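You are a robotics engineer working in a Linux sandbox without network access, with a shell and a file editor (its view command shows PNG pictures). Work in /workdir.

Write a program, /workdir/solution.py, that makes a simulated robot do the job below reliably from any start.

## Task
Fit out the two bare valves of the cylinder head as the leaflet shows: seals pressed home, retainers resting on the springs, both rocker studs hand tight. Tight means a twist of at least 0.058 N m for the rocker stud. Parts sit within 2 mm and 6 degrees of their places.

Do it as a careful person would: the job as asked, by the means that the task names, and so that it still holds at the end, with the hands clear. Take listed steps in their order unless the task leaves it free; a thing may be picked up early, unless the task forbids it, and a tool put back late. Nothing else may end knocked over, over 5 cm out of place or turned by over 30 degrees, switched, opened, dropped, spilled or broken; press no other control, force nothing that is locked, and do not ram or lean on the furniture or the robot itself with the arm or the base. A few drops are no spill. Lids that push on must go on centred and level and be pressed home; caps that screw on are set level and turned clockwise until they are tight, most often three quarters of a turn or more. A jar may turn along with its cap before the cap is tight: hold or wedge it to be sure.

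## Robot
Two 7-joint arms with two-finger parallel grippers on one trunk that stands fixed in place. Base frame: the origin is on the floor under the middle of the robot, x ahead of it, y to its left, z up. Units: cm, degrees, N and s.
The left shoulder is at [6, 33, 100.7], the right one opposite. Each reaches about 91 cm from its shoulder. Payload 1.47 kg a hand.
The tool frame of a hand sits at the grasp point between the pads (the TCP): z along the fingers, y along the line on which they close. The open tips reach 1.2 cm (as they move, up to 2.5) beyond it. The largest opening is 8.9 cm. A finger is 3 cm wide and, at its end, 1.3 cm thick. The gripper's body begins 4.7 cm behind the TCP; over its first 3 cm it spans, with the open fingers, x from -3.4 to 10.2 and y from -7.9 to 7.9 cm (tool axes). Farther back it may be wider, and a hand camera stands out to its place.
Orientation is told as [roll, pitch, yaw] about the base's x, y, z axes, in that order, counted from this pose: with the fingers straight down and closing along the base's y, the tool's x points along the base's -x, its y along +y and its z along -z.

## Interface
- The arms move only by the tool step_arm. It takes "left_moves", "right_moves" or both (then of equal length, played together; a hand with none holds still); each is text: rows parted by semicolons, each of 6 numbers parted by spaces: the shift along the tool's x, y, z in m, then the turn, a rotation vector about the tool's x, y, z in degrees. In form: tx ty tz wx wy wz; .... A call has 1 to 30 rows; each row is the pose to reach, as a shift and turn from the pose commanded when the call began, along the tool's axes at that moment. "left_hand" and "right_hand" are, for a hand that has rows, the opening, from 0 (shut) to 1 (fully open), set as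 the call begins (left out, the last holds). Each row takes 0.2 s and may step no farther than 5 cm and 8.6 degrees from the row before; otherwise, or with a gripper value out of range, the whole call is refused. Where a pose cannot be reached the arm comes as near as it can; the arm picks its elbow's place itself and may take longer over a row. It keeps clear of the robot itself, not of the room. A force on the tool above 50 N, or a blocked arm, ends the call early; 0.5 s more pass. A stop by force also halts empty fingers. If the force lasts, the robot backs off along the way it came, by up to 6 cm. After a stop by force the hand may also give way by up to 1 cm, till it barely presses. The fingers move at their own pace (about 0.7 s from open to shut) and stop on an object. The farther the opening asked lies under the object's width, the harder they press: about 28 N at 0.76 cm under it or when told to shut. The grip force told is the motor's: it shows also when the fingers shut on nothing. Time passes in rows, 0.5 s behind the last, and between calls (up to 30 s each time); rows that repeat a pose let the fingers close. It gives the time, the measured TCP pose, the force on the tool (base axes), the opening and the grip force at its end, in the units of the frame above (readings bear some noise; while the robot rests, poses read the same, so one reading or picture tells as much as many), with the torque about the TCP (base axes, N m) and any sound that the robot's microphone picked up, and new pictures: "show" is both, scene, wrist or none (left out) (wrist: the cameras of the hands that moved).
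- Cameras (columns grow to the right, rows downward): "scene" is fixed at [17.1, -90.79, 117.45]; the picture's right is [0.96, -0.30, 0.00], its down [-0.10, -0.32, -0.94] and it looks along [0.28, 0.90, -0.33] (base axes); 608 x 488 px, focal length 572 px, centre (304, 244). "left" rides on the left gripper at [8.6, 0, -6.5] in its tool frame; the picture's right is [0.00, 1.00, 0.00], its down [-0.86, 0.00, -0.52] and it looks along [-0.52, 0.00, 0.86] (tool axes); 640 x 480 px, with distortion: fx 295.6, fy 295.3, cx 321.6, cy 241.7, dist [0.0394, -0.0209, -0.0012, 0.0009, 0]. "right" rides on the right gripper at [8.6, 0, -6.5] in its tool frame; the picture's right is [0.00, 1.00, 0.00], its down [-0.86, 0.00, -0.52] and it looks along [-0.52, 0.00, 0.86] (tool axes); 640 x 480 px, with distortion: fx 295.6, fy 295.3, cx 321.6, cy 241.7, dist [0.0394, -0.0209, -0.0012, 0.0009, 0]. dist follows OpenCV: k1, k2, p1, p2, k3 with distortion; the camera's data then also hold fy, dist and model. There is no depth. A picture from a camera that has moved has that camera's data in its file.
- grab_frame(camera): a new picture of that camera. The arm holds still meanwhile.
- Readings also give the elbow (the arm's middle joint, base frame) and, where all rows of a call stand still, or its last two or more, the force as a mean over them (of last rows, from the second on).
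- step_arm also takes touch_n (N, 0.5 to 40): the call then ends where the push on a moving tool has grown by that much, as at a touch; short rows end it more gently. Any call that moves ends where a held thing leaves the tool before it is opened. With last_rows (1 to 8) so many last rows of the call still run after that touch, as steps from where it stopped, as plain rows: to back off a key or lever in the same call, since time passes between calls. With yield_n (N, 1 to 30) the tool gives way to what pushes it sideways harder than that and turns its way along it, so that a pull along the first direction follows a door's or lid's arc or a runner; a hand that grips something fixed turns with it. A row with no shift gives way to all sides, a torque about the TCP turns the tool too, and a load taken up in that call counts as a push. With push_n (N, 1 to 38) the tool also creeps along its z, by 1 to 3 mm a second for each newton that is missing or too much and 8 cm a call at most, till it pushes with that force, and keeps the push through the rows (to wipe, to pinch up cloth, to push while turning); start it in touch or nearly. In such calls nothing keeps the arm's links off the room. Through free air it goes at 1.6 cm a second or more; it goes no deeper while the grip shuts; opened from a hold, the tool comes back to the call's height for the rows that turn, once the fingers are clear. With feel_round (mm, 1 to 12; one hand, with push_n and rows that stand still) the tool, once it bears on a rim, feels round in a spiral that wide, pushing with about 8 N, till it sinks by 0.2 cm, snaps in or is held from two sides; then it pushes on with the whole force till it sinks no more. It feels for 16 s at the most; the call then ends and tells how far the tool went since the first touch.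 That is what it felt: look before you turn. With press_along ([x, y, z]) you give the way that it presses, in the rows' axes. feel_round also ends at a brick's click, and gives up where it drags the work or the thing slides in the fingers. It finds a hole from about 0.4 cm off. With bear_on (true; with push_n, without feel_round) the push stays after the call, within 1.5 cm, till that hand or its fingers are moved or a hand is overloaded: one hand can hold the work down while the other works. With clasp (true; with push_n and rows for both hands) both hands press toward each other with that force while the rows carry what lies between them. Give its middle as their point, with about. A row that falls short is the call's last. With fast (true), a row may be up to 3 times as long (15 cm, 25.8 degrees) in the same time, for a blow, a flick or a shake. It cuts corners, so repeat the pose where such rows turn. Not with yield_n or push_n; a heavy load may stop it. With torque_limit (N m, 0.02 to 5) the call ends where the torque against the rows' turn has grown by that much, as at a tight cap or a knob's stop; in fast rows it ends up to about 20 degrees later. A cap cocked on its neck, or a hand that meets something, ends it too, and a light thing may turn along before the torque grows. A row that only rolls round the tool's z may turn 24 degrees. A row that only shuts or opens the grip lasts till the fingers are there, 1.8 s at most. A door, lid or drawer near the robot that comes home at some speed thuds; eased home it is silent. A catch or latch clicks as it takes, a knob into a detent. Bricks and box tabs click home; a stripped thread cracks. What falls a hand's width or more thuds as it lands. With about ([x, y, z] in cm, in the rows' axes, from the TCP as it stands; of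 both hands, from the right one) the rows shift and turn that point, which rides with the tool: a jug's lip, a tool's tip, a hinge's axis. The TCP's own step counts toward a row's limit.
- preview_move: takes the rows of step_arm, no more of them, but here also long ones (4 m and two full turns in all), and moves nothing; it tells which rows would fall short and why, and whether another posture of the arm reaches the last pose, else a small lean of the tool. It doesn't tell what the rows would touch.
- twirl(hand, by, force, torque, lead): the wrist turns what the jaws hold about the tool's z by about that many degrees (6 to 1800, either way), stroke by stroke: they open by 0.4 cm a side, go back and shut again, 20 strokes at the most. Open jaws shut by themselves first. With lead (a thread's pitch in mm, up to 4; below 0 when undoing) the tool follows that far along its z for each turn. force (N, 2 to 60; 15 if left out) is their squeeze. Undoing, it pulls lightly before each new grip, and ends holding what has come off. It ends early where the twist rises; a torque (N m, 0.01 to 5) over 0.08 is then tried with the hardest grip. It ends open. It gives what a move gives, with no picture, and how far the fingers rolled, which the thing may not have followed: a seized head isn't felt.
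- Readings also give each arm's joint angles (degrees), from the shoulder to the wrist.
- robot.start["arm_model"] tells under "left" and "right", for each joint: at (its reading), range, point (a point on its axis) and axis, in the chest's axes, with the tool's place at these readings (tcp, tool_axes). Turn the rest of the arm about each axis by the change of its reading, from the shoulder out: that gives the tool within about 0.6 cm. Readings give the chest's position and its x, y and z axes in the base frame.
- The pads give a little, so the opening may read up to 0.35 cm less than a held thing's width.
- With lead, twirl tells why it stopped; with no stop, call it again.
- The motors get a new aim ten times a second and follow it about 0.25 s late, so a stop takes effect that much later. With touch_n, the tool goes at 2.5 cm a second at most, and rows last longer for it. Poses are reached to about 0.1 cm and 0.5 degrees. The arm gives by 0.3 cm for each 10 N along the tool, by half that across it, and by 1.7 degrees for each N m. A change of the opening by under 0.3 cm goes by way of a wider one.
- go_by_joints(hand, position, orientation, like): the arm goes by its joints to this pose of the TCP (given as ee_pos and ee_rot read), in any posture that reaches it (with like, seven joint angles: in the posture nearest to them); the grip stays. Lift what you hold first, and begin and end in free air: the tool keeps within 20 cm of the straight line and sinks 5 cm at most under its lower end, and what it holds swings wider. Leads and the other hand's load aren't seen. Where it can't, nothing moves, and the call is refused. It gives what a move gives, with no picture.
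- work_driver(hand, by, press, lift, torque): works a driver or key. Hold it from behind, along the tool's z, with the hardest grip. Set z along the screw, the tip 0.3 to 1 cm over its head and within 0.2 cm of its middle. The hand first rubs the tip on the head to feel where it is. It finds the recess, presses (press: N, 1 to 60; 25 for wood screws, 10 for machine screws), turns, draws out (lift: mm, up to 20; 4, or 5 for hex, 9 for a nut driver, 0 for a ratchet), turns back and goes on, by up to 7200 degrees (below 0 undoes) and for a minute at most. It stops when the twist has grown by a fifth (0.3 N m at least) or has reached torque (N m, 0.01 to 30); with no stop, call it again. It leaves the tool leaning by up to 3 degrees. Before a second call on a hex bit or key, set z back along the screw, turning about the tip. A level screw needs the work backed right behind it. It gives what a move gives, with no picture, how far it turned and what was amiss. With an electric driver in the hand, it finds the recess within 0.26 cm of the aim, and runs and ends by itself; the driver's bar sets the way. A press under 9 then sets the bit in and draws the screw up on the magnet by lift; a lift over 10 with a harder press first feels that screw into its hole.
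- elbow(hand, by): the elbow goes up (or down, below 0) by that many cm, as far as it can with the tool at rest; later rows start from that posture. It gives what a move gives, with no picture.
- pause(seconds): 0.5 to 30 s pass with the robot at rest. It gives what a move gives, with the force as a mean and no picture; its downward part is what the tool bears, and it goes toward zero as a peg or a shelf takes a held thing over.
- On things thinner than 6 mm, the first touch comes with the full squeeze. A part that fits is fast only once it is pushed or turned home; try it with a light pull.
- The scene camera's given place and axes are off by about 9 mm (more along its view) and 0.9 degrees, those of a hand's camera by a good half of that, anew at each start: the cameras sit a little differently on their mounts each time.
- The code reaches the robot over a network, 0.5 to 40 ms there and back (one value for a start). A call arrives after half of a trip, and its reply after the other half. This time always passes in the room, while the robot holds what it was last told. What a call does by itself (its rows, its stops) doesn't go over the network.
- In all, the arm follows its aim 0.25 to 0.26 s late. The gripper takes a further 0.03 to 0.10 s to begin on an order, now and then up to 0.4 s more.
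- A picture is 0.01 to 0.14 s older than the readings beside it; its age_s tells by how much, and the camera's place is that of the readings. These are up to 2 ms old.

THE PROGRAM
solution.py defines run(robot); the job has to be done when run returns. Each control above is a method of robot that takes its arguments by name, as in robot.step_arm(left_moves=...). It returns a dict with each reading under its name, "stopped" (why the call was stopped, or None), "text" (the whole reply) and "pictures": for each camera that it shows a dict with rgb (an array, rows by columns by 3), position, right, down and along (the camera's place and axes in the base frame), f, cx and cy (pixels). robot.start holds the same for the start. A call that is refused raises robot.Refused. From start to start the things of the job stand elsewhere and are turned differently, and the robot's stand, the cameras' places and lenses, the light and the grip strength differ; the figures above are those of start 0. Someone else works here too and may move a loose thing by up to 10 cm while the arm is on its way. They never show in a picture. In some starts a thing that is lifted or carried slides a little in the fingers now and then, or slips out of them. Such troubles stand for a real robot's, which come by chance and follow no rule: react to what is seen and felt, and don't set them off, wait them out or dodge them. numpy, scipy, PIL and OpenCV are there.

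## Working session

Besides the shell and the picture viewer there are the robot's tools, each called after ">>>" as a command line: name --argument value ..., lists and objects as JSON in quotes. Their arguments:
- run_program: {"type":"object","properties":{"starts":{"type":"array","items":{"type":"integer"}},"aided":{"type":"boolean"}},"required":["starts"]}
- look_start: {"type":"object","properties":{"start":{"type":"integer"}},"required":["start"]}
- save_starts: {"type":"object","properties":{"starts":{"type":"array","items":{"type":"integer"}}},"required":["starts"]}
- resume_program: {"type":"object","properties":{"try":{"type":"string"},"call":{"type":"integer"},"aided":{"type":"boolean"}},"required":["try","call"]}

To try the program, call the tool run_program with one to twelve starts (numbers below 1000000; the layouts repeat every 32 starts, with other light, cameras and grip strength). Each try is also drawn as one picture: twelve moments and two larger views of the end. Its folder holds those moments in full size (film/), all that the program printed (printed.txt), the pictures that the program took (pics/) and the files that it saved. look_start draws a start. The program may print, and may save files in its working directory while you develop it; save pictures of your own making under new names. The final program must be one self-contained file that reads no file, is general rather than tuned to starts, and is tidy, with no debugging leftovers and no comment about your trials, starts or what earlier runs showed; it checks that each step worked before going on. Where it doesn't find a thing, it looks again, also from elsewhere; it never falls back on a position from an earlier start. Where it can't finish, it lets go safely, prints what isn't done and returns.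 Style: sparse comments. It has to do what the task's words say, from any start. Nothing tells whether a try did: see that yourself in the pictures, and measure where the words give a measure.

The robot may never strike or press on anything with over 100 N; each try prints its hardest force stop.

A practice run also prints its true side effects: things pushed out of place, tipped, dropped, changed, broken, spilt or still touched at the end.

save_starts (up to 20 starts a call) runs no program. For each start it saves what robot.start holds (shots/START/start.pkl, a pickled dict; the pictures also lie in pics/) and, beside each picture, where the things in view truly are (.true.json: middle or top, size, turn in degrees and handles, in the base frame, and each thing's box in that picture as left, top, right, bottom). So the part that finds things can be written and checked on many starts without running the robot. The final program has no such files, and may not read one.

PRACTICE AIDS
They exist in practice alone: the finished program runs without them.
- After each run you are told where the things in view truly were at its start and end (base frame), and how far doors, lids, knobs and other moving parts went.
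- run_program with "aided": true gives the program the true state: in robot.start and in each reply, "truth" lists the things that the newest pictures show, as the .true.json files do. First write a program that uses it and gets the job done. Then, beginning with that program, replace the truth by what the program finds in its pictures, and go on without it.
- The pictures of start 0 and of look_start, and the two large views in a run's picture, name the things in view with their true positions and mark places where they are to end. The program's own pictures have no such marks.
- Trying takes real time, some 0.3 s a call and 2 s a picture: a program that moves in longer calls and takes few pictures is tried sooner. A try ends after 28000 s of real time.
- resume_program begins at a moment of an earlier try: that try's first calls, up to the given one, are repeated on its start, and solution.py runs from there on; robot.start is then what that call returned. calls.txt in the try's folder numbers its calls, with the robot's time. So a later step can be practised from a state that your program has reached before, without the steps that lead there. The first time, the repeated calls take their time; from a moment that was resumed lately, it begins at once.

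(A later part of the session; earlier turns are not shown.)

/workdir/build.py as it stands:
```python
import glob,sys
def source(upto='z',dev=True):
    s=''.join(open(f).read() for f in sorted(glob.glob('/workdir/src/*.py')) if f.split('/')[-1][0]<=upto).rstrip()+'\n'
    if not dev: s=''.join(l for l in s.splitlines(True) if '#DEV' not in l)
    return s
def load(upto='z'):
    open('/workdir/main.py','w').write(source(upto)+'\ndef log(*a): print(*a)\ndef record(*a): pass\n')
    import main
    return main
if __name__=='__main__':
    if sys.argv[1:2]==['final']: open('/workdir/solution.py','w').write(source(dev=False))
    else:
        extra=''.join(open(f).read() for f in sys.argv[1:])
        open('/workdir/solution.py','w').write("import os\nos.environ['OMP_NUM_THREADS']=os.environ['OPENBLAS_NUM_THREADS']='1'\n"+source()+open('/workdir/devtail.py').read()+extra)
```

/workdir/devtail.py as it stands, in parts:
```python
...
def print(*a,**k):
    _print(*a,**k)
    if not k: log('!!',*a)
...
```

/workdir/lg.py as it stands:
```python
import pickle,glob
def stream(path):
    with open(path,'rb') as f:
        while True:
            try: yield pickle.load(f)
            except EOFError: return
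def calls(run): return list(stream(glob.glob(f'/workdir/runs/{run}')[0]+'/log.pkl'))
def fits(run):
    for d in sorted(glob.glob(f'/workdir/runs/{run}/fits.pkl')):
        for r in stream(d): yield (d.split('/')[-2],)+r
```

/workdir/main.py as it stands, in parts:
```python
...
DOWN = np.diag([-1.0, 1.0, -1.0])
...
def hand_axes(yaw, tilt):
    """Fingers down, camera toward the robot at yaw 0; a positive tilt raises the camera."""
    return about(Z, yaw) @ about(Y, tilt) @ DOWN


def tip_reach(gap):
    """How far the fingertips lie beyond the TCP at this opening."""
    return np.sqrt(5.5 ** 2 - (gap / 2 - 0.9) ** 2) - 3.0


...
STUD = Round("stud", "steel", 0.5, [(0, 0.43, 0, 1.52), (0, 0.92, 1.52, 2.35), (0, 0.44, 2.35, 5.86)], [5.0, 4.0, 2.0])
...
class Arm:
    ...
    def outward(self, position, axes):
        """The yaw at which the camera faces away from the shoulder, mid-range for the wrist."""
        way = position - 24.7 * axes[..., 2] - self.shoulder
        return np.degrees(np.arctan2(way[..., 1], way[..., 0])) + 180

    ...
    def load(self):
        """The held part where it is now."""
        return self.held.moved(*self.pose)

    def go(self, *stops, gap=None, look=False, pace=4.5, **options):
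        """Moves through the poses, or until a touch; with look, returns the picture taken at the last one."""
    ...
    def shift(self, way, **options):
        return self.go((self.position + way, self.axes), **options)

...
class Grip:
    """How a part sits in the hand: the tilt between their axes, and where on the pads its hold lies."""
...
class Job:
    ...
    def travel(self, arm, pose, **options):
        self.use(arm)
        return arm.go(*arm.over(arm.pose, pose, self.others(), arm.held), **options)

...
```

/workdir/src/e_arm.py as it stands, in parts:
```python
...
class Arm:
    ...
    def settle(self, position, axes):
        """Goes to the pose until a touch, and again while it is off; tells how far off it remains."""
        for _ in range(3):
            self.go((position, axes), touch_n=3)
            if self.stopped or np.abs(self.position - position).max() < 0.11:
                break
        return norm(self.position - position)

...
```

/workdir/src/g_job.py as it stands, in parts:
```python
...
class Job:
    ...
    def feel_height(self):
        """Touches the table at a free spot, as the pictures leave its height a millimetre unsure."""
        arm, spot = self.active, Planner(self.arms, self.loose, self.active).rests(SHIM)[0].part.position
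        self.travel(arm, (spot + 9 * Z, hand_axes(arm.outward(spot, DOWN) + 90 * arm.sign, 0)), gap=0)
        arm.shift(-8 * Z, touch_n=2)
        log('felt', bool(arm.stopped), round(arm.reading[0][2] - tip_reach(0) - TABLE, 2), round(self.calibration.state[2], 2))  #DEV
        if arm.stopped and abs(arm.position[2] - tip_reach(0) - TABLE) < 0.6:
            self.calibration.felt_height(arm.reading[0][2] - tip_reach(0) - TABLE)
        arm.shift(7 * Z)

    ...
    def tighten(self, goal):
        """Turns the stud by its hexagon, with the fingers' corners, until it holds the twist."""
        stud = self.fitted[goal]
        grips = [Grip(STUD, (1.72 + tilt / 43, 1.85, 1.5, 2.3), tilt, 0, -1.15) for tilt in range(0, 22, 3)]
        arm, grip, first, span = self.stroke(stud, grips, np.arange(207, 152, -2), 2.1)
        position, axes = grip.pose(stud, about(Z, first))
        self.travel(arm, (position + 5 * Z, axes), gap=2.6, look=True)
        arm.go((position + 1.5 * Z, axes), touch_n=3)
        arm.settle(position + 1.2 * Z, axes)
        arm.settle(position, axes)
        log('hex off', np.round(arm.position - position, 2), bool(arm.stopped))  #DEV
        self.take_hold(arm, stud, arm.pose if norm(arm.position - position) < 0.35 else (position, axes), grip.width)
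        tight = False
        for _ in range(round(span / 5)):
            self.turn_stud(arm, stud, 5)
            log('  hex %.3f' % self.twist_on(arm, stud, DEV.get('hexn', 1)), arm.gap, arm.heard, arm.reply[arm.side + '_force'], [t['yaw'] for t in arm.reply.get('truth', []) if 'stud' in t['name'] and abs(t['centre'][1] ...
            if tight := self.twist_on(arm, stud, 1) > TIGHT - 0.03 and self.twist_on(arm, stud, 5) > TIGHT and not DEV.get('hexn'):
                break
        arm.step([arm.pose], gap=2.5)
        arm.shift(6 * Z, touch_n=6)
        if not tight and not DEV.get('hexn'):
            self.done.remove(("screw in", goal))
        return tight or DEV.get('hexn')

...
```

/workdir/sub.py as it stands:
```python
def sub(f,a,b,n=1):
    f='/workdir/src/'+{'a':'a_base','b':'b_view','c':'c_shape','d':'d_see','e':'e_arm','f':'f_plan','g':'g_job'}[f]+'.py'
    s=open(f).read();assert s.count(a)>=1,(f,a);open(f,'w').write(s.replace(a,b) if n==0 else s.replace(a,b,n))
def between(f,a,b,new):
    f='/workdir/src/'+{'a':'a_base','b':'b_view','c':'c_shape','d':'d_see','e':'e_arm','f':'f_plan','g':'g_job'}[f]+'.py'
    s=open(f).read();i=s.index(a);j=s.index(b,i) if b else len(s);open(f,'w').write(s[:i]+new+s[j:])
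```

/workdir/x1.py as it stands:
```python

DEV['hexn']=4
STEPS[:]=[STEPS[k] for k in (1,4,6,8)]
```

```bash
cd /workdir; python3 - <<'E'
from lg import *
for r in ('018_start1','018_start14','018_start7'):
    print(r)
    for n,name,kw,o in calls(r):
        if o.get('stopped'): print(n,name,{k:v for k,v in kw.items() if 'moves' not in k},o['stopped'][:150],o.get('left_force'),o.get('right_force'))
        elif 'force' in o.get('text','')[:100]: print(n,o['text'][:200])
E
```

```text
018_start1
1 t: 3.1
left_ee_pos: [30.29, 49.88, 110.73]
left_ee_rot: [0.1, -0.1, -25.1]
left_force: [0.3, 0.4, 0.3]
left_torque: [0.0, -0.04, 0.0]
left_finger_gap: 8.88
left_finger_force: 0.1
left_joint angles: [-
2 t: 6.2
left_ee_pos: [30.32, 49.91, 110.76]
left_ee_rot: [-0.1, 0.1, -24.9]
left_force: [0.4, -1.0, 0.6]
left_torque: [0.01, 0.01, 0.02]
left_finger_gap: 8.88
left_finger_force: 0.0
left_joint angles: 
3 t: 8.0
left_ee_pos: [30.32, 49.9, 110.75]
left_ee_rot: [-0.1, 0.1, -24.9]
left_force: [-0.1, -0.3, -0.4]
left_torque: [0.0, 0.0, -0.04]
left_finger_gap: 8.88
left_finger_force: 0.1
left_joint angles: 
4 t: 10.0
left_ee_pos: [30.3, 49.91, 110.76]
left_ee_rot: [-0.1, 0.1, -24.9]
left_force: [-0.7, 0.4, -0.4]
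left_torque: [0.01, -0.01, -0.02]
left_finger_gap: 8.88
left_finger_force: 0.1
left_joint angle
5 t: 13.8
left_ee_pos: [30.31, 49.92, 110.75]
left_ee_rot: [-0.1, 0.1, -24.9]
left_force: [0.7, -0.1, -1.0]
left_torque: [-0.01, -0.02, -0.04]
left_finger_gap: 8.88
left_finger_force: 0.0
left_joint ang
6 t: 15.9
left_ee_pos: [30.32, 49.9, 110.76]
left_ee_rot: [-0.1, 0.1, -24.9]
left_force: [-0.1, -0.1, -0.5]
left_torque: [0.04, -0.04, -0.02]
left_finger_gap: 8.88
left_finger_force: 0.0
left_joint angl
7 t: 17.8
left_ee_pos: [30.32, 49.9, 110.75]
left_ee_rot: [-0.1, 0.1, -24.9]
left_force: [0.8, 0.4, 0.3]
left_torque: [0.01, -0.01, -0.01]
left_finger_gap: 8.88
left_finger_force: 0.0
left_joint angles:
8 t: 20.4
left_ee_pos: [30.32, 49.91, 110.75]
left_ee_rot: [-0.1, 0.1, -24.9]
left_force: [-0.6, 0.3, -0.2]
left_torque: [-0.02, -0.02, 0.01]
left_finger_gap: 8.88
left_finger_force: 0.1
left_joint angl
9 t: 22.9
left_ee_pos: [27.4, 31.64, 91.03]
left_ee_rot: [-0.3, 12.1, -89.6]
left_force: [0.0, -0.9, 0.6]
left_torque: [-0.02, 0.03, 0.05]
left_finger_gap: 8.88
left_finger_force: 0.1
left_joint angles:
10 t: 24.7
left_ee_pos: [27.54, 10.6, 90.85]
left_ee_rot: [0.0, 11.9, -89.9]
left_force: [0.3, 0.2, 0.3]
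left_torque: [0.02, -0.02, -0.04]
left_finger_gap: 8.88
left_finger_force: 0.1
left_joint angles: 
11 t: 27.1
left_ee_pos: [42.2, 8.44, 94.49]
left_ee_rot: [-0.3, 35.1, -130.2]
left_force: [1.6, 0.6, 0.5]
left_torque: [-0.03, 0.02, 0.0]
left_finger_gap: 8.88
left_finger_force: 0.1
left_joint angles: [
12 t: 30.9
left_ee_pos: [42.09, 17.59, 94.52]
left_ee_rot: [0.0, 35.5, 130.0]
left_force: [-0.2, 0.6, -0.2]
left_torque: [0.01, 0.0, -0.02]
left_finger_gap: 8.88
left_finger_force: 0.0
left_joint angles:
13 t: 33.2
left_ee_pos: [30.51, 28.47, 91.0]
left_ee_rot: [0.3, 11.8, 89.8]
left_force: [0.3, 0.2, 0.4]
left_torque: [-0.01, -0.02, 0.0]
left_finger_gap: 8.88
left_finger_force: 0.0
left_joint angles: [2
14 t: 35.0
left_ee_pos: [30.71, 7.13, 90.89]
left_ee_rot: [0.0, 11.9, 89.9]
left_force: [-0.2, 0.8, 0.2]
left_torque: [0.01, 0.02, 0.0]
left_finger_gap: 8.88
left_finger_force: 0.0
left_joint angles: [42
15 t: 61.7
left_ee_pos: [26.2, 9.98, 82.02]
left_ee_rot: [0.0, 0.0, -137.8]
left_force: [-0.4, 0.0, 0.2]
left_torque: [0.04, 0.0, 0.03]
left_finger_gap: 0.0
left_finger_force: 23.2
left_joint angles: [17
16 step_arm {'touch_n': 2} stopped in row 2 (left hand): the force on the tool passed its limit at 50 N (the readings are from after the stop); the commanded pose is now the mea [-0.3, 0.1, 4.2] [-0.9, 0.7, 0.0]
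17 t: 66.2
left_ee_pos: [26.26, 10.36, 82.42]
left_ee_rot: [0.1, 0.0, -138.1]
left_force: [0.6, -0.7, 0.2]
left_torque: [-0.05, 0.01, -0.01]
left_finger_gap: 0.0
left_finger_force: 0.1
left_joint angles:
19 t: 70.2
left_ee_pos: [34.57, -17.35, 84.22]
left_ee_rot: [-0.2, 6.1, -180.0]
left_force: [0.0, -0.8, 0.9]
left_torque: [0.01, 0.0, 0.0]
left_finger_gap: 7.75
left_finger_force: 0.1
left_joint angles: 
20 t: 73.0
left_ee_pos: [34.49, -17.21, 79.31]
left_ee_rot: [0.0, 6.3, 179.9]
left_force: [0.4, -0.8, 0.2]
left_torque: [-0.01, 0.01, 0.01]
left_finger_gap: 7.75
left_finger_force: 0.1
left_joint angles:
21 t: 73.9
left_ee_pos: [34.47, -17.29, 78.34]
left_ee_rot: [0.0, 6.3, 179.9]
left_force: [0.9, 0.5, -0.3]
left_torque: [0.0, -0.01, -0.03]
left_finger_gap: 7.75
left_finger_force: 0.0
left_joint angles:
22 t: 75.3
left_ee_pos: [34.63, -17.23, 78.28]
left_ee_rot: [0.0, 6.3, 179.9]
left_force: [0.5, 0.7, -0.7]
left_mean force: [-0.06, -0.1, -0.25]
left_torque: [-0.01, 0.0, 0.02]
left_finger_gap: 6.62
left
23 t: 76.4
left_ee_pos: [34.34, -17.29, 84.18]
left_ee_rot: [0.0, 6.3, 179.9]
left_force: [0.6, 0.0, -0.9]
left_torque: [0.01, 0.0, 0.01]
left_finger_gap: 6.62
left_finger_force: 27.4
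left_joint angles: 
24 t: 79.7
left_ee_pos: [56.61, 11.76, 93.38]
left_ee_rot: [0.0, 5.9, -179.9]
left_force: [0.0, -0.8, -0.4]
left_torque: [0.02, -0.01, -0.02]
left_finger_gap: 6.62
left_finger_force: 27.7
left_joint angl
25 t: 80.6
left_ee_pos: [56.5, 11.71, 90.12]
left_ee_rot: [0.0, 6.0, -180.0]
left_force: [0.5, 0.4, -0.5]
left_torque: [0.03, 0.03, -0.02]
left_finger_gap: 6.62
left_finger_force: 27.5
left_joint angles:
26 t: 81.6
left_ee_pos: [56.54, 11.54, 89.84]
left_ee_rot: [0.3, 6.3, -180.0]
left_force: [0.1, 1.2, -0.2]
left_torque: [-0.01, 0.0, -0.01]
left_finger_gap: 6.62
left_finger_force: 27.8
left_joint angles
27 step_arm {'touch_n': 3} stopped in row 1 (left hand): the force on the tool changed by as much as was asked; the commanded pose now lies on the row's line, as far along as th [1.5, -0.3, 0.2] [0.2, -0.2, -0.6]
28 t: 83.6
left_ee_pos: [56.33, 11.55, 89.24]
left_ee_rot: [0.3, 6.4, -180.0]
left_force: [0.4, 0.3, -0.8]
left_torque: [0.0, -0.01, -0.01]
left_finger_gap: 6.62
left_finger_force: 27.9
left_joint angles
29 step_arm {'touch_n': 2} stopped in row 1 (left hand): the force on the tool changed by as much as was asked; the commanded pose now lies on the row's line, as far along as th [-0.2, -0.7, 0.3] [-0.4, -0.4, 0.7]
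30 t: 85.5
left_ee_pos: [56.4, 11.61, 88.97]
left_ee_rot: [0.3, 6.4, -180.0]
left_force: [-0.3, -0.3, -0.5]
left_mean force: [-0.07, 0.09, 0.09]
left_torque: [0.0, 0.01, -0.03]
left_finger_gap: 7.85
left
31 t: 86.7
left_ee_pos: [56.46, 11.71, 95.16]
left_ee_rot: [0.4, 6.4, -179.9]
left_force: [1.1, 0.0, -0.7]
left_torque: [-0.01, -0.03, 0.03]
left_finger_gap: 7.85
left_finger_force: 0.0
left_joint angles
33 t: 92.4
left_ee_pos: [37.34, 17.75, 85.47]
left_ee_rot: [0.1, -0.1, 139.6]
left_force: [-0.5, 0.2, -0.5]
left_torque: [0.01, 0.0, 0.03]
left_finger_gap: 2.22
left_finger_force: 0.1
left_joint angles: 
34 t: 95.0
left_ee_pos: [37.25, 17.51, 81.22]
left_ee_rot: [0.1, 0.4, 140.2]
left_force: [0.8, 0.1, -1.2]
left_torque: [-0.01, 0.0, 0.02]
left_finger_gap: 2.22
left_finger_force: 0.0
left_joint angles: [
35 t: 96.3
left_ee_pos: [37.47, 17.79, 79.98]
left_ee_rot: [0.5, 0.3, 139.9]
left_force: [-0.4, -1.2, -0.4]
left_torque: [0.0, -0.03, 0.02]
left_finger_gap: 2.22
left_finger_force: 0.2
left_joint angles:
36 t: 97.2
left_ee_pos: [37.46, 17.78, 79.96]
left_ee_rot: [0.5, 0.3, 139.8]
left_force: [-0.1, 0.0, -0.7]
left_mean force: [-0.18, 0.07, 0.46]
left_torque: [0.01, 0.01, 0.01]
left_finger_gap: 0.98
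left_
37 t: 98.4
left_ee_pos: [37.24, 17.65, 86.09]
left_ee_rot: [0.5, 0.3, 139.9]
left_force: [0.0, -0.2, 0.2]
left_torque: [0.03, -0.01, 0.02]
left_finger_gap: 0.98
left_finger_force: 28.3
left_joint angles:
38 t: 101.0
left_ee_pos: [54.96, 14.17, 97.37]
left_ee_rot: [-0.2, 0.2, 120.0]
left_force: [0.6, 0.4, 0.0]
left_torque: [-0.02, 0.02, 0.02]
left_finger_gap: 0.98
left_finger_force: 27.8
left_joint angles
39 t: 102.0
left_ee_pos: [55.25, 14.05, 95.01]
left_ee_rot: [0.4, 0.0, 120.0]
left_force: [-0.2, -0.4, -0.3]
left_torque: [-0.04, 0.04, -0.02]
left_finger_gap: 0.98
left_finger_force: 27.6
left_joint ang
40 t: 103.1
left_ee_pos: [55.05, 14.13, 94.2]
left_ee_rot: [-0.3, 0.2, 120.0]
left_force: [-0.3, -0.4, -0.7]
left_torque: [0.01, 0.02, -0.01]
left_finger_gap: 0.98
left_finger_force: 28.2
left_joint angl
41 step_arm {'touch_n': 3} stopped in row 1 (left hand): the force on the tool changed by as much as was asked; the commanded pose now lies on the row's line, as far along as th [-0.4, -0.5, 1.1] [-0.4, -0.2, 0.5]
42 step_arm {'push_n': 6, 'feel_round': 3, 'press_along': [np.float64(-0.00523596383141958), np.float64(0.005235892058122897), np.float64(0.9999725846827563)]} stopped in row 2 (left hand): it sank and bears again, or is held from two sides; the commanded pose is now the measured one [-0.6, -0.3, -0.2] [-0.7, -0.3, 0.4]
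43 t: 109.3
left_ee_pos: [55.02, 14.02, 93.39]
left_ee_rot: [-0.7, 0.7, 119.2]
left_force: [0.3, -0.1, 0.4]
left_mean force: [-0.07, -0.15, -0.14]
left_torque: [-0.01, 0.02, 0.0]
left_finger_gap: 2.1
lef
44 t: 110.4
left_ee_pos: [54.96, 13.96, 98.35]
left_ee_rot: [-0.7, 0.7, 119.2]
left_force: [0.7, -0.3, -0.8]
left_torque: [0.0, 0.0, -0.02]
left_finger_gap: 2.1
left_finger_force: 0.1
left_joint angles: 
45 t: 114.8
left_ee_pos: [55.02, 13.89, 96.5]
left_ee_rot: [0.0, 0.2, -120.1]
left_force: [-0.6, 0.4, -0.5]
left_torque: [0.02, 0.0, 0.01]
left_finger_gap: 1.83
left_finger_force: 0.0
left_joint angles: 
46 t: 116.7
left_ee_pos: [54.93, 13.96, 92.7]
left_ee_rot: [-0.1, -0.4, -120.0]
left_force: [0.6, 0.2, -0.6]
left_torque: [0.03, 0.02, 0.0]
left_finger_gap: 1.83
left_finger_force: 0.1
left_joint angles:
47 t: 117.6
left_ee_pos: [55.1, 13.92, 92.88]
left_ee_rot: [0.1, -0.3, -120.0]
left_force: [2.9, -1.9, 0.3]
left_mean force: [2.15, -1.06, -0.01]
left_torque: [0.01, -0.04, -0.01]
left_finger_gap: 0.95
l
48 t: 122.2
left_ee_pos: [55.02, 13.97, 92.75]
left_ee_rot: [0.3, -0.2, 74.8]
left_force: [0.3, -3.9, 0.1]
left_torque: [-0.07, -0.06, 0.03]
left_finger_gap: 0.9
left_finger_force: 27.7
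left_joint angles
49 t: 123.5
left_ee_pos: [55.02, 13.97, 92.74]
left_ee_rot: [0.3, -0.2, 74.8]
left_force: [0.4, -0.4, -0.2]
left_mean force: [0.13, -0.22, 0.06]
left_torque: [0.0, 0.04, -0.03]
left_finger_gap: 1.9
left_
50 t: 125.8
left_ee_pos: [55.25, 14.29, 92.79]
left_ee_rot: [0.3, 0.0, -119.7]
left_force: [0.5, 0.9, -0.1]
left_torque: [-0.02, 0.02, -0.03]
left_finger_gap: 1.9
left_finger_force: 0.0
left_joint angles
51 t: 126.5
left_ee_pos: [55.18, 13.93, 92.96]
left_ee_rot: [-0.2, 0.0, -120.3]
left_force: [-0.3, 0.4, 0.0]
left_torque: [0.0, 0.03, 0.02]
left_finger_gap: 1.9
left_finger_force: 0.0
left_joint angles: 
52 t: 127.6
left_ee_pos: [55.0, 13.94, 92.72]
left_ee_rot: [-0.3, 0.0, -120.3]
left_force: [-2.4, 1.2, 0.7]
left_mean force: [-1.79, 0.64, 0.52]
left_torque: [0.03, 0.03, 0.04]
left_finger_gap: 0.96
left
53 t: 132.1
left_ee_pos: [55.08, 14.05, 92.83]
left_ee_rot: [-0.3, 0.2, 74.7]
left_force: [-4.7, -0.9, 2.7]
left_torque: [-0.04, 0.08, -0.02]
left_finger_gap: 0.96
left_finger_force: 27.6
left_joint angl
54 t: 133.5
left_ee_pos: [55.08, 14.06, 92.83]
left_ee_rot: [-0.2, 0.0, 74.6]
left_force: [-0.2, -0.5, -0.3]
left_mean force: [-0.04, 0.07, 0.0]
left_torque: [0.02, 0.01, 0.0]
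left_finger_gap: 1.91
left_
55 t: 135.8
left_ee_pos: [55.25, 14.1, 92.74]
left_ee_rot: [0.1, 0.2, -120.1]
left_force: [-0.2, 0.4, 0.6]
left_torque: [-0.02, 0.0, 0.01]
left_finger_gap: 1.91
left_finger_force: 0.0
left_joint angles: 
56 t: 136.5
left_ee_pos: [55.01, 13.79, 92.89]
left_ee_rot: [0.1, 0.1, -120.5]
left_force: [-0.5, -1.0, -0.4]
left_torque: [0.02, -0.02, 0.0]
left_finger_gap: 1.91
left_finger_force: 0.1
left_joint angle
57 t: 137.6
left_ee_pos: [55.09, 13.83, 92.74]
left_ee_rot: [0.2, -0.3, -120.5]
left_force: [1.8, 0.6, 0.5]
left_mean force: [0.88, -0.14, 0.25]
left_torque: [-0.01, -0.05, 0.0]
left_finger_gap: 0.91
lef
58 t: 142.1
left_ee_pos: [55.12, 13.97, 92.64]
left_ee_rot: [0.1, -0.4, 74.6]
left_force: [1.3, -0.5, 0.0]
left_torque: [-0.06, -0.03, 0.01]
left_finger_gap: 0.91
left_finger_force: 27.8
left_joint angle
59 t: 143.1
left_ee_pos: [55.07, 14.04, 92.84]
left_ee_rot: [0.1, -0.3, 74.7]
left_force: [-0.3, 0.8, 0.7]
left_mean force: [0.51, -0.36, -0.38]
left_torque: [0.02, 0.0, -0.02]
left_finger_gap: 1.92
left
60 t: 145.4
left_ee_pos: [55.18, 13.83, 92.76]
left_ee_rot: [0.0, -0.3, -120.0]
left_force: [-0.2, -0.1, 0.5]
left_torque: [-0.01, -0.03, 0.0]
left_finger_gap: 1.92
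left_finger_force: 0.1
left_joint angl
61 t: 146.1
left_ee_pos: [55.1, 13.8, 92.75]
left_ee_rot: [-0.2, 0.2, -120.1]
left_force: [0.0, -0.5, 1.0]
left_torque: [-0.01, -0.01, -0.01]
left_finger_gap: 1.92
left_finger_force: 0.0
left_joint angle
62 t: 147.0
left_ee_pos: [55.2, 13.93, 92.76]
left_ee_rot: [-0.4, 0.2, -120.0]
left_force: [-2.4, 0.6, 0.4]
left_mean force: [-0.93, 0.37, 0.23]
left_torque: [0.0, 0.02, -0.01]
left_finger_gap: 0.94
left
63 t: 151.5
left_ee_pos: [55.06, 13.98, 92.59]
left_ee_rot: [-0.6, 0.2, 74.8]
left_force: [0.7, -0.3, 0.0]
left_torque: [0.0, 0.02, -0.02]
left_finger_gap: 0.94
left_finger_force: 27.6
left_joint angles:
64 t: 152.4
left_ee_pos: [55.06, 13.98, 92.58]
left_ee_rot: [-0.6, 0.2, 74.8]
left_force: [-0.3, -0.5, -0.2]
left_mean force: [-0.12, -0.12, 0.09]
left_torque: [-0.03, 0.03, -0.05]
left_finger_gap: 1.9
l
65 t: 154.7
left_ee_pos: [55.21, 14.08, 92.65]
left_ee_rot: [-0.4, 0.0, -119.9]
left_force: [0.2, 0.3, 1.2]
left_torque: [-0.02, 0.02, 0.04]
left_finger_gap: 1.9
left_finger_force: 0.0
left_joint angles:
66 t: 155.4
left_ee_pos: [55.12, 13.99, 92.58]
left_ee_rot: [-0.4, 0.0, -120.2]
left_force: [0.2, -1.0, 0.0]
left_torque: [-0.02, -0.02, 0.02]
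left_finger_gap: 1.9
left_finger_force: 0.0
left_joint angle
67 t: 156.4
left_ee_pos: [55.1, 13.99, 92.56]
left_ee_rot: [0.2, 0.1, -120.1]
left_force: [0.0, -0.1, 0.1]
left_mean force: [-0.04, -0.11, 0.11]
left_torque: [0.04, 0.01, -0.03]
left_finger_gap: 0.9
left
68 t: 160.9
left_ee_pos: [55.15, 14.0, 92.54]
left_ee_rot: [0.2, -0.1, 74.5]
left_force: [1.6, -3.0, 1.8]
left_torque: [-0.04, -0.09, -0.01]
left_finger_gap: 0.9
left_finger_force: 28.4
left_joint angles
69 t: 161.8
left_ee_pos: [54.99, 14.15, 92.39]
left_ee_rot: [0.3, -0.1, 74.5]
left_force: [0.2, -0.1, 0.2]
left_mean force: [0.25, -0.39, 0.31]
left_torque: [0.02, 0.02, -0.05]
left_finger_gap: 1.91
left
70 t: 164.1
left_ee_pos: [55.05, 13.7, 92.57]
left_ee_rot: [0.0, -0.4, -120.3]
left_force: [0.0, 0.5, 0.5]
left_torque: [0.05, 0.0, 0.01]
left_finger_gap: 1.91
left_finger_force: 0.0
left_joint angles: [
71 t: 164.8
left_ee_pos: [55.32, 13.94, 92.51]
left_ee_rot: [0.1, 0.0, -120.3]
left_force: [1.0, -0.8, -0.1]
left_torque: [-0.01, 0.0, 0.01]
left_finger_gap: 1.91
left_finger_force: 0.1
left_joint angles
72 t: 165.7
left_ee_pos: [55.08, 14.02, 92.62]
left_ee_rot: [0.0, 0.0, -120.3]
left_force: [-1.5, 1.2, 0.7]
left_mean force: [-0.69, -0.01, -0.21]
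left_torque: [0.02, -0.01, 0.0]
left_finger_gap: 0.97
le
73 t: 170.2
left_ee_pos: [55.07, 13.89, 92.38]
left_ee_rot: [0.1, -0.2, 74.4]
left_force: [-3.4, 1.9, 2.3]
left_torque: [-0.02, 0.07, 0.03]
left_finger_gap: 0.97
left_finger_force: 28.1
left_joint angles
74 t: 171.6
left_ee_pos: [55.07, 13.89, 92.39]
left_ee_rot: [0.0, -0.2, 74.3]
left_force: [0.3, 0.1, -0.1]
left_mean force: [-0.05, 0.07, -0.08]
left_torque: [0.0, -0.02, 0.01]
left_finger_gap: 1.93
left
75 t: 173.9
left_ee_pos: [55.23, 14.05, 92.48]
left_ee_rot: [0.1, -0.1, -120.1]
left_force: [0.4, 0.3, 0.3]
left_torque: [-0.01, -0.04, -0.02]
left_finger_gap: 1.93
< truncated lines 549-2301 >
...: [0.3, -0.5, 0.01]
left_torque: [0.01, 0.01, -0.01]
left_finger_gap: 2.11
left
45 t: 116.6
left_ee_pos: [60.05, 13.98, 98.01]
left_ee_rot: [-0.4, 0.9, 120.0]
left_force: [0.5, 0.9, -0.2]
left_torque: [-0.01, -0.02, -0.02]
left_finger_gap: 2.11
left_finger_force: 0.1
left_joint angl
46 t: 120.9
left_ee_pos: [60.2, 13.97, 96.62]
left_ee_rot: [0.1, 0.0, -114.9]
left_force: [-0.1, 0.8, -0.3]
left_torque: [-0.03, -0.01, -0.02]
left_finger_gap: 1.9
left_finger_force: 0.0
left_joint angle
47 t: 122.9
left_ee_pos: [59.96, 14.1, 93.09]
left_ee_rot: [0.0, 0.0, -115.0]
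left_force: [0.4, -0.7, 0.5]
left_torque: [-0.03, 0.01, -0.04]
left_finger_gap: 1.9
left_finger_force: 0.0
left_joint angles:
48 t: 123.8
left_ee_pos: [60.13, 14.11, 93.13]
left_ee_rot: [0.3, -0.1, -115.1]
left_force: [5.6, -2.3, 0.1]
left_mean force: [4.0, -1.82, 0.04]
left_torque: [-0.02, -0.04, 0.01]
left_finger_gap: 0.97
le
49 t: 128.6
left_ee_pos: [60.08, 13.89, 93.0]
left_ee_rot: [0.4, -0.2, 80.0]
left_force: [4.7, 1.8, 1.3]
left_torque: [0.1, -0.09, -0.01]
left_finger_gap: 0.97
left_finger_force: 27.6
left_joint angles: 
50 t: 129.9
left_ee_pos: [60.07, 13.89, 92.99]
left_ee_rot: [0.2, -0.2, 79.8]
left_force: [0.1, 0.8, 0.0]
left_mean force: [0.07, 0.4, 0.13]
left_torque: [-0.02, -0.01, 0.0]
left_finger_gap: 1.92
left_fi
51 t: 132.2
left_ee_pos: [60.02, 13.64, 92.76]
left_ee_rot: [-0.3, -0.3, -114.7]
left_force: [0.2, -0.4, 0.1]
left_torque: [0.0, -0.04, 0.03]
left_finger_gap: 1.92
left_finger_force: 0.1
left_joint angle
52 t: 132.9
left_ee_pos: [60.02, 14.0, 92.86]
left_ee_rot: [-0.2, -0.3, -115.3]
left_force: [-0.1, 0.5, -0.7]
left_torque: [0.0, 0.0, -0.02]
left_finger_gap: 1.92
left_finger_force: 0.1
left_joint angles
53 t: 133.8
left_ee_pos: [60.07, 13.98, 92.87]
left_ee_rot: [-0.1, 0.3, -115.2]
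left_force: [2.9, -0.2, -0.5]
left_mean force: [1.15, -0.26, 0.12]
left_torque: [-0.02, -0.05, 0.0]
left_finger_gap: 0.97
l
54 t: 138.4
left_ee_pos: [60.08, 13.96, 92.81]
left_ee_rot: [-0.4, 0.8, 79.6]
left_force: [4.5, -2.9, 0.0]
left_torque: [-0.06, -0.09, 0.02]
left_finger_gap: 0.91
left_finger_force: 27.2
left_joint angle
55 t: 139.8
left_ee_pos: [60.07, 13.95, 92.8]
left_ee_rot: [-0.3, 0.8, 79.5]
left_force: [0.4, 0.5, 0.1]
left_mean force: [0.05, -0.16, -0.33]
left_torque: [-0.03, 0.0, 0.01]
left_finger_gap: 1.91
left_f
56 t: 142.1
left_ee_pos: [60.04, 14.0, 92.85]
left_ee_rot: [-0.4, 0.7, -115.3]
left_force: [0.1, 0.6, -0.1]
left_torque: [-0.05, 0.04, 0.01]
left_finger_gap: 1.91
left_finger_force: 0.1
left_joint angles
57 t: 142.8
left_ee_pos: [60.01, 14.03, 92.65]
left_ee_rot: [0.0, 0.2, -114.6]
left_force: [0.1, -0.3, -0.1]
left_torque: [0.02, 0.0, -0.02]
left_finger_gap: 1.91
left_finger_force: 0.1
left_joint angles
58 t: 143.7
left_ee_pos: [60.09, 13.87, 92.75]
left_ee_rot: [0.1, 0.1, -114.7]
left_force: [2.3, -0.6, 0.3]
left_mean force: [1.89, -0.87, -0.1]
left_torque: [0.03, -0.02, 0.04]
left_finger_gap: 0.96
lef
59 t: 148.4
left_ee_pos: [60.09, 14.03, 92.66]
left_ee_rot: [0.0, 0.0, 80.0]
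left_force: [3.5, -0.9, 1.1]
left_torque: [0.04, -0.01, 0.01]
left_finger_gap: 0.96
left_finger_force: 27.4
left_joint angles:
60 t: 149.3
left_ee_pos: [60.01, 14.09, 92.56]
left_ee_rot: [0.0, 0.0, 80.0]
left_force: [-1.1, -0.2, 0.6]
left_mean force: [0.87, -0.52, 0.51]
left_torque: [0.03, -0.03, 0.04]
left_finger_gap: 1.92
left
61 t: 151.6
left_ee_pos: [60.09, 13.71, 92.66]
left_ee_rot: [-0.3, 0.0, -114.7]
left_force: [1.1, 0.7, -0.6]
left_torque: [-0.01, 0.0, -0.01]
left_finger_gap: 1.92
left_finger_force: 0.0
left_joint angle
62 t: 152.5
left_ee_pos: [60.05, 13.83, 92.59]
left_ee_rot: [0.2, -0.1, -114.9]
left_force: [-0.5, -0.1, 0.0]
left_torque: [0.02, 0.0, -0.01]
left_finger_gap: 1.92
left_finger_force: 0.1
left_joint angle
63 t: 153.4
left_ee_pos: [60.08, 13.82, 92.57]
left_ee_rot: [0.3, -0.1, -114.9]
left_force: [1.4, -0.5, -0.6]
left_mean force: [1.1, -0.66, 0.11]
left_torque: [-0.01, -0.02, -0.01]
left_finger_gap: 0.91

64 t: 157.9
left_ee_pos: [60.1, 13.95, 92.49]
left_ee_rot: [0.3, -0.3, 79.3]
left_force: [-1.3, -2.7, 0.1]
left_torque: [0.01, -0.08, 0.0]
left_finger_gap: 0.91
left_finger_force: 28.0
left_joint angles:
65 t: 159.0
left_ee_pos: [60.22, 14.24, 92.61]
left_ee_rot: [0.3, -0.3, 79.8]
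left_force: [0.4, 0.0, 0.2]
left_mean force: [-0.02, -0.64, -0.13]
left_torque: [0.01, 0.02, 0.01]
left_finger_gap: 1.91
left
66 t: 161.3
left_ee_pos: [59.97, 13.64, 92.44]
left_ee_rot: [0.2, -0.6, -115.0]
left_force: [0.2, -0.2, -0.1]
left_torque: [0.02, 0.01, 0.03]
left_finger_gap: 1.91
left_finger_force: 0.0
left_joint angle
67 t: 162.1
left_ee_pos: [60.04, 14.0, 92.57]
left_ee_rot: [-0.4, 0.4, -115.0]
left_force: [-0.3, 0.2, -0.9]
left_torque: [0.04, -0.01, 0.02]
left_finger_gap: 1.91
left_finger_force: 0.1
left_joint angle
68 t: 163.0
left_ee_pos: [60.17, 13.97, 92.74]
left_ee_rot: [0.1, 0.4, -115.1]
left_force: [2.1, -1.7, 0.3]
left_mean force: [1.27, -0.64, -0.17]
left_torque: [-0.05, -0.07, 0.03]
left_finger_gap: 0.92
l
69 t: 167.5
left_ee_pos: [60.12, 14.06, 92.52]
left_ee_rot: [0.0, 0.7, 79.6]
left_force: [4.0, -0.9, 0.6]
left_torque: [0.04, -0.1, 0.01]
left_finger_gap: 0.92
left_finger_force: 28.0
left_joint angles: 
70 t: 168.4
left_ee_pos: [59.9, 14.02, 92.56]
left_ee_rot: [0.6, 0.4, 79.6]
left_force: [0.6, 0.2, -0.2]
left_mean force: [1.0, -0.35, -0.1]
left_torque: [0.01, -0.02, 0.02]
left_finger_gap: 1.93
left_fi
71 t: 170.7
left_ee_pos: [60.13, 13.82, 92.6]
left_ee_rot: [0.8, 0.3, -115.1]
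left_force: [0.7, -0.4, 0.3]
left_torque: [0.0, 0.0, -0.01]
left_finger_gap: 1.93
left_finger_force: 0.0
left_joint angles: [
72 t: 171.5
left_ee_pos: [60.16, 14.01, 92.55]
left_ee_rot: [0.3, 0.2, -115.2]
left_force: [-0.5, -0.3, -0.5]
left_torque: [0.0, 0.02, -0.01]
left_finger_gap: 1.93
left_finger_force: 0.1
left_joint angle
73 t: 172.4
left_ee_pos: [60.15, 14.01, 92.55]
left_ee_rot: [0.2, 0.2, -115.2]
left_force: [-1.1, -0.1, -0.1]
left_mean force: [-0.4, -0.02, 0.29]
left_torque: [0.02, 0.02, 0.01]
left_finger_gap: 0.91
le
74 t: 176.9
left_ee_pos: [60.08, 13.98, 92.51]
left_ee_rot: [0.2, 0.1, 79.8]
left_force: [-0.1, 0.0, 2.0]
left_torque: [0.07, 0.01, -0.04]
left_finger_gap: 0.91
left_finger_force: 27.4
left_joint angles:
75 t: 178.3
left_ee_pos: [60.05, 13.96, 92.49]
left_ee_rot: [0.4, 0.5, 79.8]
left_force: [0.1, 1.3, 0.4]
left_mean force: [-0.03, 0.06, 0.27]
left_torque: [0.0, -0.03, 0.01]
left_finger_gap: 1.95
left_fi
76 t: 180.6
left_ee_pos: [60.3, 14.07, 92.36]
left_ee_rot: [0.4, 0.9, -114.8]
left_force: [0.1, 0.1, -1.0]
left_torque: [0.0, -0.01, -0.01]
left_finger_gap: 1.95
left_finger_force: 0.1
left_joint angles:
77 t: 181.3
left_ee_pos: [60.09, 13.99, 92.35]
left_ee_rot: [-0.1, -0.2, -115.4]
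left_force: [0.3, -0.3, -0.1]
left_torque: [0.01, 0.0, 0.01]
left_finger_gap: 1.95
left_finger_force: 0.0
left_joint angle
78 t: 182.3
left_ee_pos: [60.21, 13.98, 92.49]
left_ee_rot: [-0.1, -0.2, -115.4]
left_force: [-0.2, -0.3, 0.1]
left_mean force: [0.17, -0.02, 0.41]
left_torque: [0.01, 0.01, -0.03]
left_finger_gap: 0.93

79 t: 186.8
left_ee_pos: [60.01, 14.05, 92.59]
left_ee_rot: [-0.5, -0.2, 79.8]
left_force: [4.1, 1.6, 0.8]
left_torque: [0.06, -0.01, -0.01]
left_finger_gap: 0.93
left_finger_force: 28.0
left_joint angle
80 t: 188.1
left_ee_pos: [60.0, 14.04, 92.58]
left_ee_rot: [-0.4, -0.2, 79.7]
left_force: [0.5, 0.2, -0.4]
left_mean force: [0.33, 0.14, 0.28]
left_torque: [0.01, -0.01, 0.01]
left_finger_gap: 1.94
left_
81 t: 190.4
left_ee_pos: [59.98, 13.99, 92.21]
left_ee_rot: [-0.4, -0.5, -115.2]
left_force: [0.7, -0.6, 0.0]
left_torque: [-0.03, 0.01, 0.01]
left_finger_gap: 1.94
left_finger_force: 0.0
left_joint angl
82 t: 191.2
left_ee_pos: [60.1, 14.07, 92.45]
left_ee_rot: [-0.4, 0.1, -115.2]
left_force: [0.2, 0.4, -0.6]
left_torque: [0.01, 0.01, -0.02]
left_finger_gap: 1.94
left_finger_force: 0.0
left_joint angles
83 t: 192.1
left_ee_pos: [60.22, 13.96, 92.49]
left_ee_rot: [-0.4, 0.1, -115.2]
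left_force: [0.2, 0.0, -0.4]
left_mean force: [-0.38, 0.22, 0.11]
left_torque: [-0.01, -0.01, 0.03]
left_finger_gap: 0.9
le
84 t: 196.6
left_ee_pos: [60.03, 13.98, 92.29]
left_ee_rot: [-0.5, 0.0, 79.7]
left_force: [1.5, 1.7, -0.3]
left_torque: [0.01, 0.0, 0.01]
left_finger_gap: 0.9
left_finger_force: 28.0
left_joint angles: [
85 t: 197.5
left_ee_pos: [60.0, 13.68, 92.46]
left_ee_rot: [-0.6, 0.0, 79.8]
left_force: [-0.5, 0.3, -0.2]
left_mean force: [0.51, 0.01, -0.32]
left_torque: [-0.01, -0.02, 0.01]
left_finger_gap: 1.93
lef
86 t: 199.8
left_ee_pos: [60.33, 14.44, 92.3]
left_ee_rot: [-0.4, -0.4, -114.8]
left_force: [0.0, 0.6, 0.4]
left_torque: [0.03, 0.0, 0.0]
left_finger_gap: 1.93
left_finger_force: 0.0
left_joint angles: [
87 t: 200.5
left_ee_pos: [60.24, 13.89, 92.14]
left_ee_rot: [-0.4, 0.2, -115.0]
left_force: [0.1, 0.3, 0.3]
left_torque: [0.0, -0.01, 0.0]
left_finger_gap: 1.93
left_finger_force: 0.1
left_joint angles: 
88 t: 201.5
left_ee_pos: [60.19, 13.9, 92.15]
left_ee_rot: [-0.4, 0.2, -115.0]
left_force: [-1.2, 0.6, 0.8]
left_mean force: [-1.25, 0.39, 0.45]
left_torque: [-0.04, 0.04, 0.05]
left_finger_gap: 0.96
lef
89 t: 206.0
left_ee_pos: [60.1, 14.07, 92.05]
left_ee_rot: [-0.8, 0.0, 79.7]
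left_force: [6.1, 1.5, 1.0]
left_torque: [0.04, 0.05, 0.01]
left_finger_gap: 0.96
left_finger_force: 27.9
left_joint angles: [
90 t: 207.3
left_ee_pos: [60.11, 14.07, 92.06]
left_ee_rot: [-0.7, 0.0, 79.7]
left_force: [0.2, -0.1, 0.5]
left_mean force: [0.14, 0.1, -0.14]
left_torque: [0.0, -0.02, 0.0]
left_finger_gap: 1.95
left_fi
91 t: 209.7
left_ee_pos: [59.91, 13.83, 92.34]
left_ee_rot: [-0.7, -0.1, -115.0]
left_force: [0.1, -1.2, 0.6]
left_torque: [0.03, -0.04, 0.0]
left_finger_gap: 1.95
left_finger_force: 0.1
left_joint angle
92 t: 210.4
left_ee_pos: [60.2, 14.0, 92.13]
left_ee_rot: [-0.1, -0.1, -115.2]
left_force: [-0.1, -0.4, 0.0]
left_torque: [-0.06, -0.02, -0.01]
left_finger_gap: 1.95
left_finger_force: 0.1
left_joint ang
93 t: 211.3
left_ee_pos: [60.16, 14.02, 92.13]
left_ee_rot: [-0.1, -0.1, -115.2]
left_force: [-0.7, -0.1, -1.0]
left_mean force: [-0.83, 0.59, -0.28]
left_torque: [0.0, 0.0, 0.03]
left_finger_gap: 0.9
le
94 t: 215.8
left_ee_pos: [59.98, 13.89, 92.05]
left_ee_rot: [-0.4, -0.2, 79.6]
left_force: [0.8, -1.6, 2.9]
left_torque: [0.01, 0.01, 0.03]
left_finger_gap: 0.9
left_finger_force: 27.7
left_joint angles:
95 t: 217.6
left_ee_pos: [59.98, 13.89, 92.04]
left_ee_rot: [-0.5, -0.3, 79.3]
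left_force: [0.4, -0.7, 0.9]
left_mean force: [0.37, 0.0, 0.3]
left_torque: [0.03, 0.03, -0.02]
left_finger_gap: 1.93
left_f
96 t: 219.9
left_ee_pos: [60.16, 14.13, 91.95]
left_ee_rot: [-0.7, -0.4, -115.1]
left_force: [-0.4, 0.0, 0.3]
left_torque: [0.0, 0.01, -0.01]
left_finger_gap: 1.93
left_finger_force: 0.0
left_joint angle
97 t: 220.6
left_ee_pos: [60.06, 13.96, 92.21]
left_ee_rot: [0.1, -0.1, -115.2]
left_force: [-0.6, -0.1, 0.5]
left_torque: [-0.02, 0.02, 0.02]
left_finger_gap: 1.93
left_finger_force: 0.0
left_joint angl
98 t: 221.5
left_ee_pos: [60.01, 14.0, 92.2]
left_ee_rot: [-0.1, -0.1, -115.1]
left_force: [-2.0, 0.4, 0.3]
left_mean force: [-1.73, 0.8, 0.3]
left_torque: [0.01, 0.04, -0.02]
left_finger_gap: 0.98
left_
99 t: 226.0
left_ee_pos: [60.14, 14.03, 92.18]
left_ee_rot: [0.0, 0.2, 80.0]
left_force: [-1.0, -0.2, -0.1]
left_torque: [-0.01, 0.02, 0.0]
left_finger_gap: 0.98
left_finger_force: 28.2
left_joint angles
100 t: 226.9
left_ee_pos: [60.15, 14.03, 92.18]
left_ee_rot: [0.0, 0.2, 80.1]
left_force: [0.3, -0.4, 0.4]
left_mean force: [-0.09, -0.3, -0.18]
left_torque: [-0.02, 0.01, 0.01]
left_finger_gap: 1.93
left
101 t: 229.3
left_ee_pos: [60.08, 13.98, 92.08]
left_ee_rot: [0.0, 0.2, -114.9]
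left_force: [-0.2, 0.0, -0.4]
left_torque: [0.0, -0.01, 0.03]
left_finger_gap: 1.93
left_finger_force: 0.0
left_joint angles
102 t: 230.0
left_ee_pos: [60.07, 13.97, 92.05]
left_ee_rot: [0.0, 0.4, -115.1]
left_force: [-0.4, 0.1, -0.5]
left_torque: [0.04, -0.01, 0.01]
left_finger_gap: 1.93
left_finger_force: 0.1
left_joint angle
103 t: 230.9
left_ee_pos: [60.03, 13.91, 92.08]
left_ee_rot: [-0.2, 0.3, -115.0]
left_force: [-1.7, 1.4, -0.5]
left_mean force: [-1.3, 0.91, 0.1]
left_torque: [0.02, 0.03, -0.01]
left_finger_gap: 0.87
lef
104 t: 235.5
left_ee_pos: [60.08, 14.03, 91.94]
left_ee_rot: [-0.1, 0.6, 79.4]
left_force: [-4.9, -0.7, 0.7]
left_torque: [-0.13, 0.11, 0.02]
left_finger_gap: 0.87
left_finger_force: 27.8
left_joint angle
105 t: 236.8
left_ee_pos: [60.09, 14.04, 91.95]
left_ee_rot: [-0.3, 0.5, 79.2]
left_force: [0.2, 0.1, -0.1]
left_mean force: [0.0, -0.29, -0.1]
left_torque: [0.01, 0.0, 0.0]
left_finger_gap: 1.91
left_fin
106 t: 239.2
left_ee_pos: [60.11, 14.23, 91.85]
left_ee_rot: [-0.3, 0.7, -114.8]
left_force: [-0.1, 0.2, -0.4]
left_torque: [-0.06, 0.02, -0.02]
left_finger_gap: 1.91
left_finger_force: 0.1
left_joint ang
107 t: 239.9
left_ee_pos: [60.13, 13.83, 92.03]
left_ee_rot: [0.2, 0.2, -115.0]
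left_force: [-0.2, -0.4, 0.0]
left_torque: [-0.01, -0.01, 0.05]
left_finger_gap: 1.91
left_finger_force: 0.0
left_joint angl
108 t: 240.8
left_ee_pos: [60.01, 13.87, 92.01]
left_ee_rot: [0.1, 0.2, -115.6]
left_force: [-1.3, 1.1, -0.1]
left_mean force: [-1.52, 0.72, 0.48]
left_torque: [0.0, 0.03, -0.01]
left_finger_gap: 0.96
lef
109 t: 245.3
left_ee_pos: [60.07, 14.13, 91.87]
left_ee_rot: [0.3, 0.6, 79.5]
left_force: [-4.0, -0.2, 2.4]
left_torque: [0.0, 0.01, 0.06]
left_finger_gap: 0.92
left_finger_force: 28.2
left_joint angles: 
110 t: 246.7
left_ee_pos: [60.07, 14.13, 91.87]
left_ee_rot: [0.2, 0.7, 79.5]
left_force: [0.5, 0.6, -0.3]
left_mean force: [-0.26, -0.12, 0.12]
left_torque: [-0.01, -0.04, -0.01]
left_finger_gap: 1.92
le
111 t: 249.1
left_ee_pos: [60.17, 13.76, 91.78]
left_ee_rot: [0.1, 1.2, -115.2]
left_force: [-0.2, -0.1, 0.5]
left_torque: [-0.01, -0.05, -0.02]
left_finger_gap: 1.92
left_finger_force: 0.1
left_joint ang
112 t: 249.8
left_ee_pos: [60.04, 14.0, 91.89]
left_ee_rot: [0.0, -0.2, -115.1]
left_force: [-0.2, 0.5, -0.1]
left_torque: [0.03, -0.02, 0.0]
left_finger_gap: 1.92
left_finger_force: 0.1
left_joint angles
113 t: 250.7
left_ee_pos: [60.04, 13.96, 91.87]
left_ee_rot: [0.1, -0.2, -115.2]
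left_force: [1.1, -1.0, -0.3]
left_mean force: [0.15, -0.12, 0.03]
left_torque: [-0.02, 0.0, 0.02]
left_finger_gap: 0.95
le
114 t: 255.3
left_ee_pos: [60.02, 13.97, 91.99]
left_ee_rot: [-0.1, -0.4, 80.1]
left_force: [1.9, 2.5, 0.2]
left_torque: [0.06, 0.04, 0.04]
left_finger_gap: 0.9
left_finger_force: 27.7
left_joint angles: 
115 t: 256.2
left_ee_pos: [60.07, 14.01, 91.94]
left_ee_rot: [-0.1, -0.3, 79.8]
left_force: [-0.4, 0.1, 1.1]
left_mean force: [0.52, 0.31, -0.23]
left_torque: [0.0, -0.01, 0.0]
left_finger_gap: 1.94
left_
116 t: 258.5
left_ee_pos: [60.0, 13.89, 91.9]
left_ee_rot: [0.0, -0.5, -115.0]
left_force: [-0.9, 0.1, 0.3]
left_torque: [0.02, 0.0, -0.03]
left_finger_gap: 1.94
left_finger_force: 0.0
left_joint angles: 
117 t: 259.6
left_ee_pos: [60.09, 13.81, 96.84]
left_ee_rot: [-0.1, -0.4, -115.2]
left_force: [-0.1, 0.4, 0.1]
left_torque: [0.02, 0.0, 0.02]
left_finger_gap: 1.94
left_finger_force: 0.0
left_joint angles
```

```bash
cd /workdir; cat > e1.py <<'E'
from sub import *
sub('g',"Grip(STUD, (1.72 + tilt / 43, 1.85, 1.5, 2.3), tilt, 0, -1.15)","Grip(STUD, STUD.holds[2], tilt, 0.28 - tilt / 43, -1.15)")
sub('g',"""        self.travel(arm, (spot + 9 * Z, hand_axes(arm.outward(spot, DOWN) + 90 * arm.sign, 0)), gap=0)
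        arm.shift(-8 * Z, touch_n=2)
""","""        self.travel(arm, (spot + 9 * Z, hand_axes(arm.outward(spot, DOWN) + 90 * arm.sign, 0)), gap=0)
        arm.go((spot + (tip_reach(0) + 0.8) * Z, arm.axes), touch_n=2)
        arm.shift(-1.5 * Z, touch_n=2, pace=0.1)
""")
sub('e',"self.go((position, axes), touch_n=3)","self.go((position, axes), touch_n=3, pace=0.3)")
E
python3 e1.py; python3 build.py x1.py; python3 - <<'E'
import build
build.load()
from main import *
for t in range(0,22,3):
    g=Grip(STUD, STUD.holds[2], t, 0.28 - t / 43, -1.15)
    print(t, np.round(g.position,2), g.width, np.round(g.position+g.axes[:,2]*tip_reach(g.width),2))
E
```

```text
0 [1.15 0.   4.22] 1.84 [1.15 0.   1.72]
3 [1.27 0.   4.23] 1.84 [1.14 0.   1.73]
6 [1.39 0.   4.23] 1.84 [1.13 0.   1.74]
9 [1.52 0.   4.22] 1.84 [1.12 0.   1.75]
12 [1.64 0.   4.21] 1.84 [1.12 0.   1.76]
15 [1.78 0.   4.18] 1.84 [1.13 0.   1.77]
18 [1.91 0.   4.15] 1.84 [1.14 0.   1.78]
21 [2.04 0.   4.12] 1.84 [1.15 0.   1.78]
```

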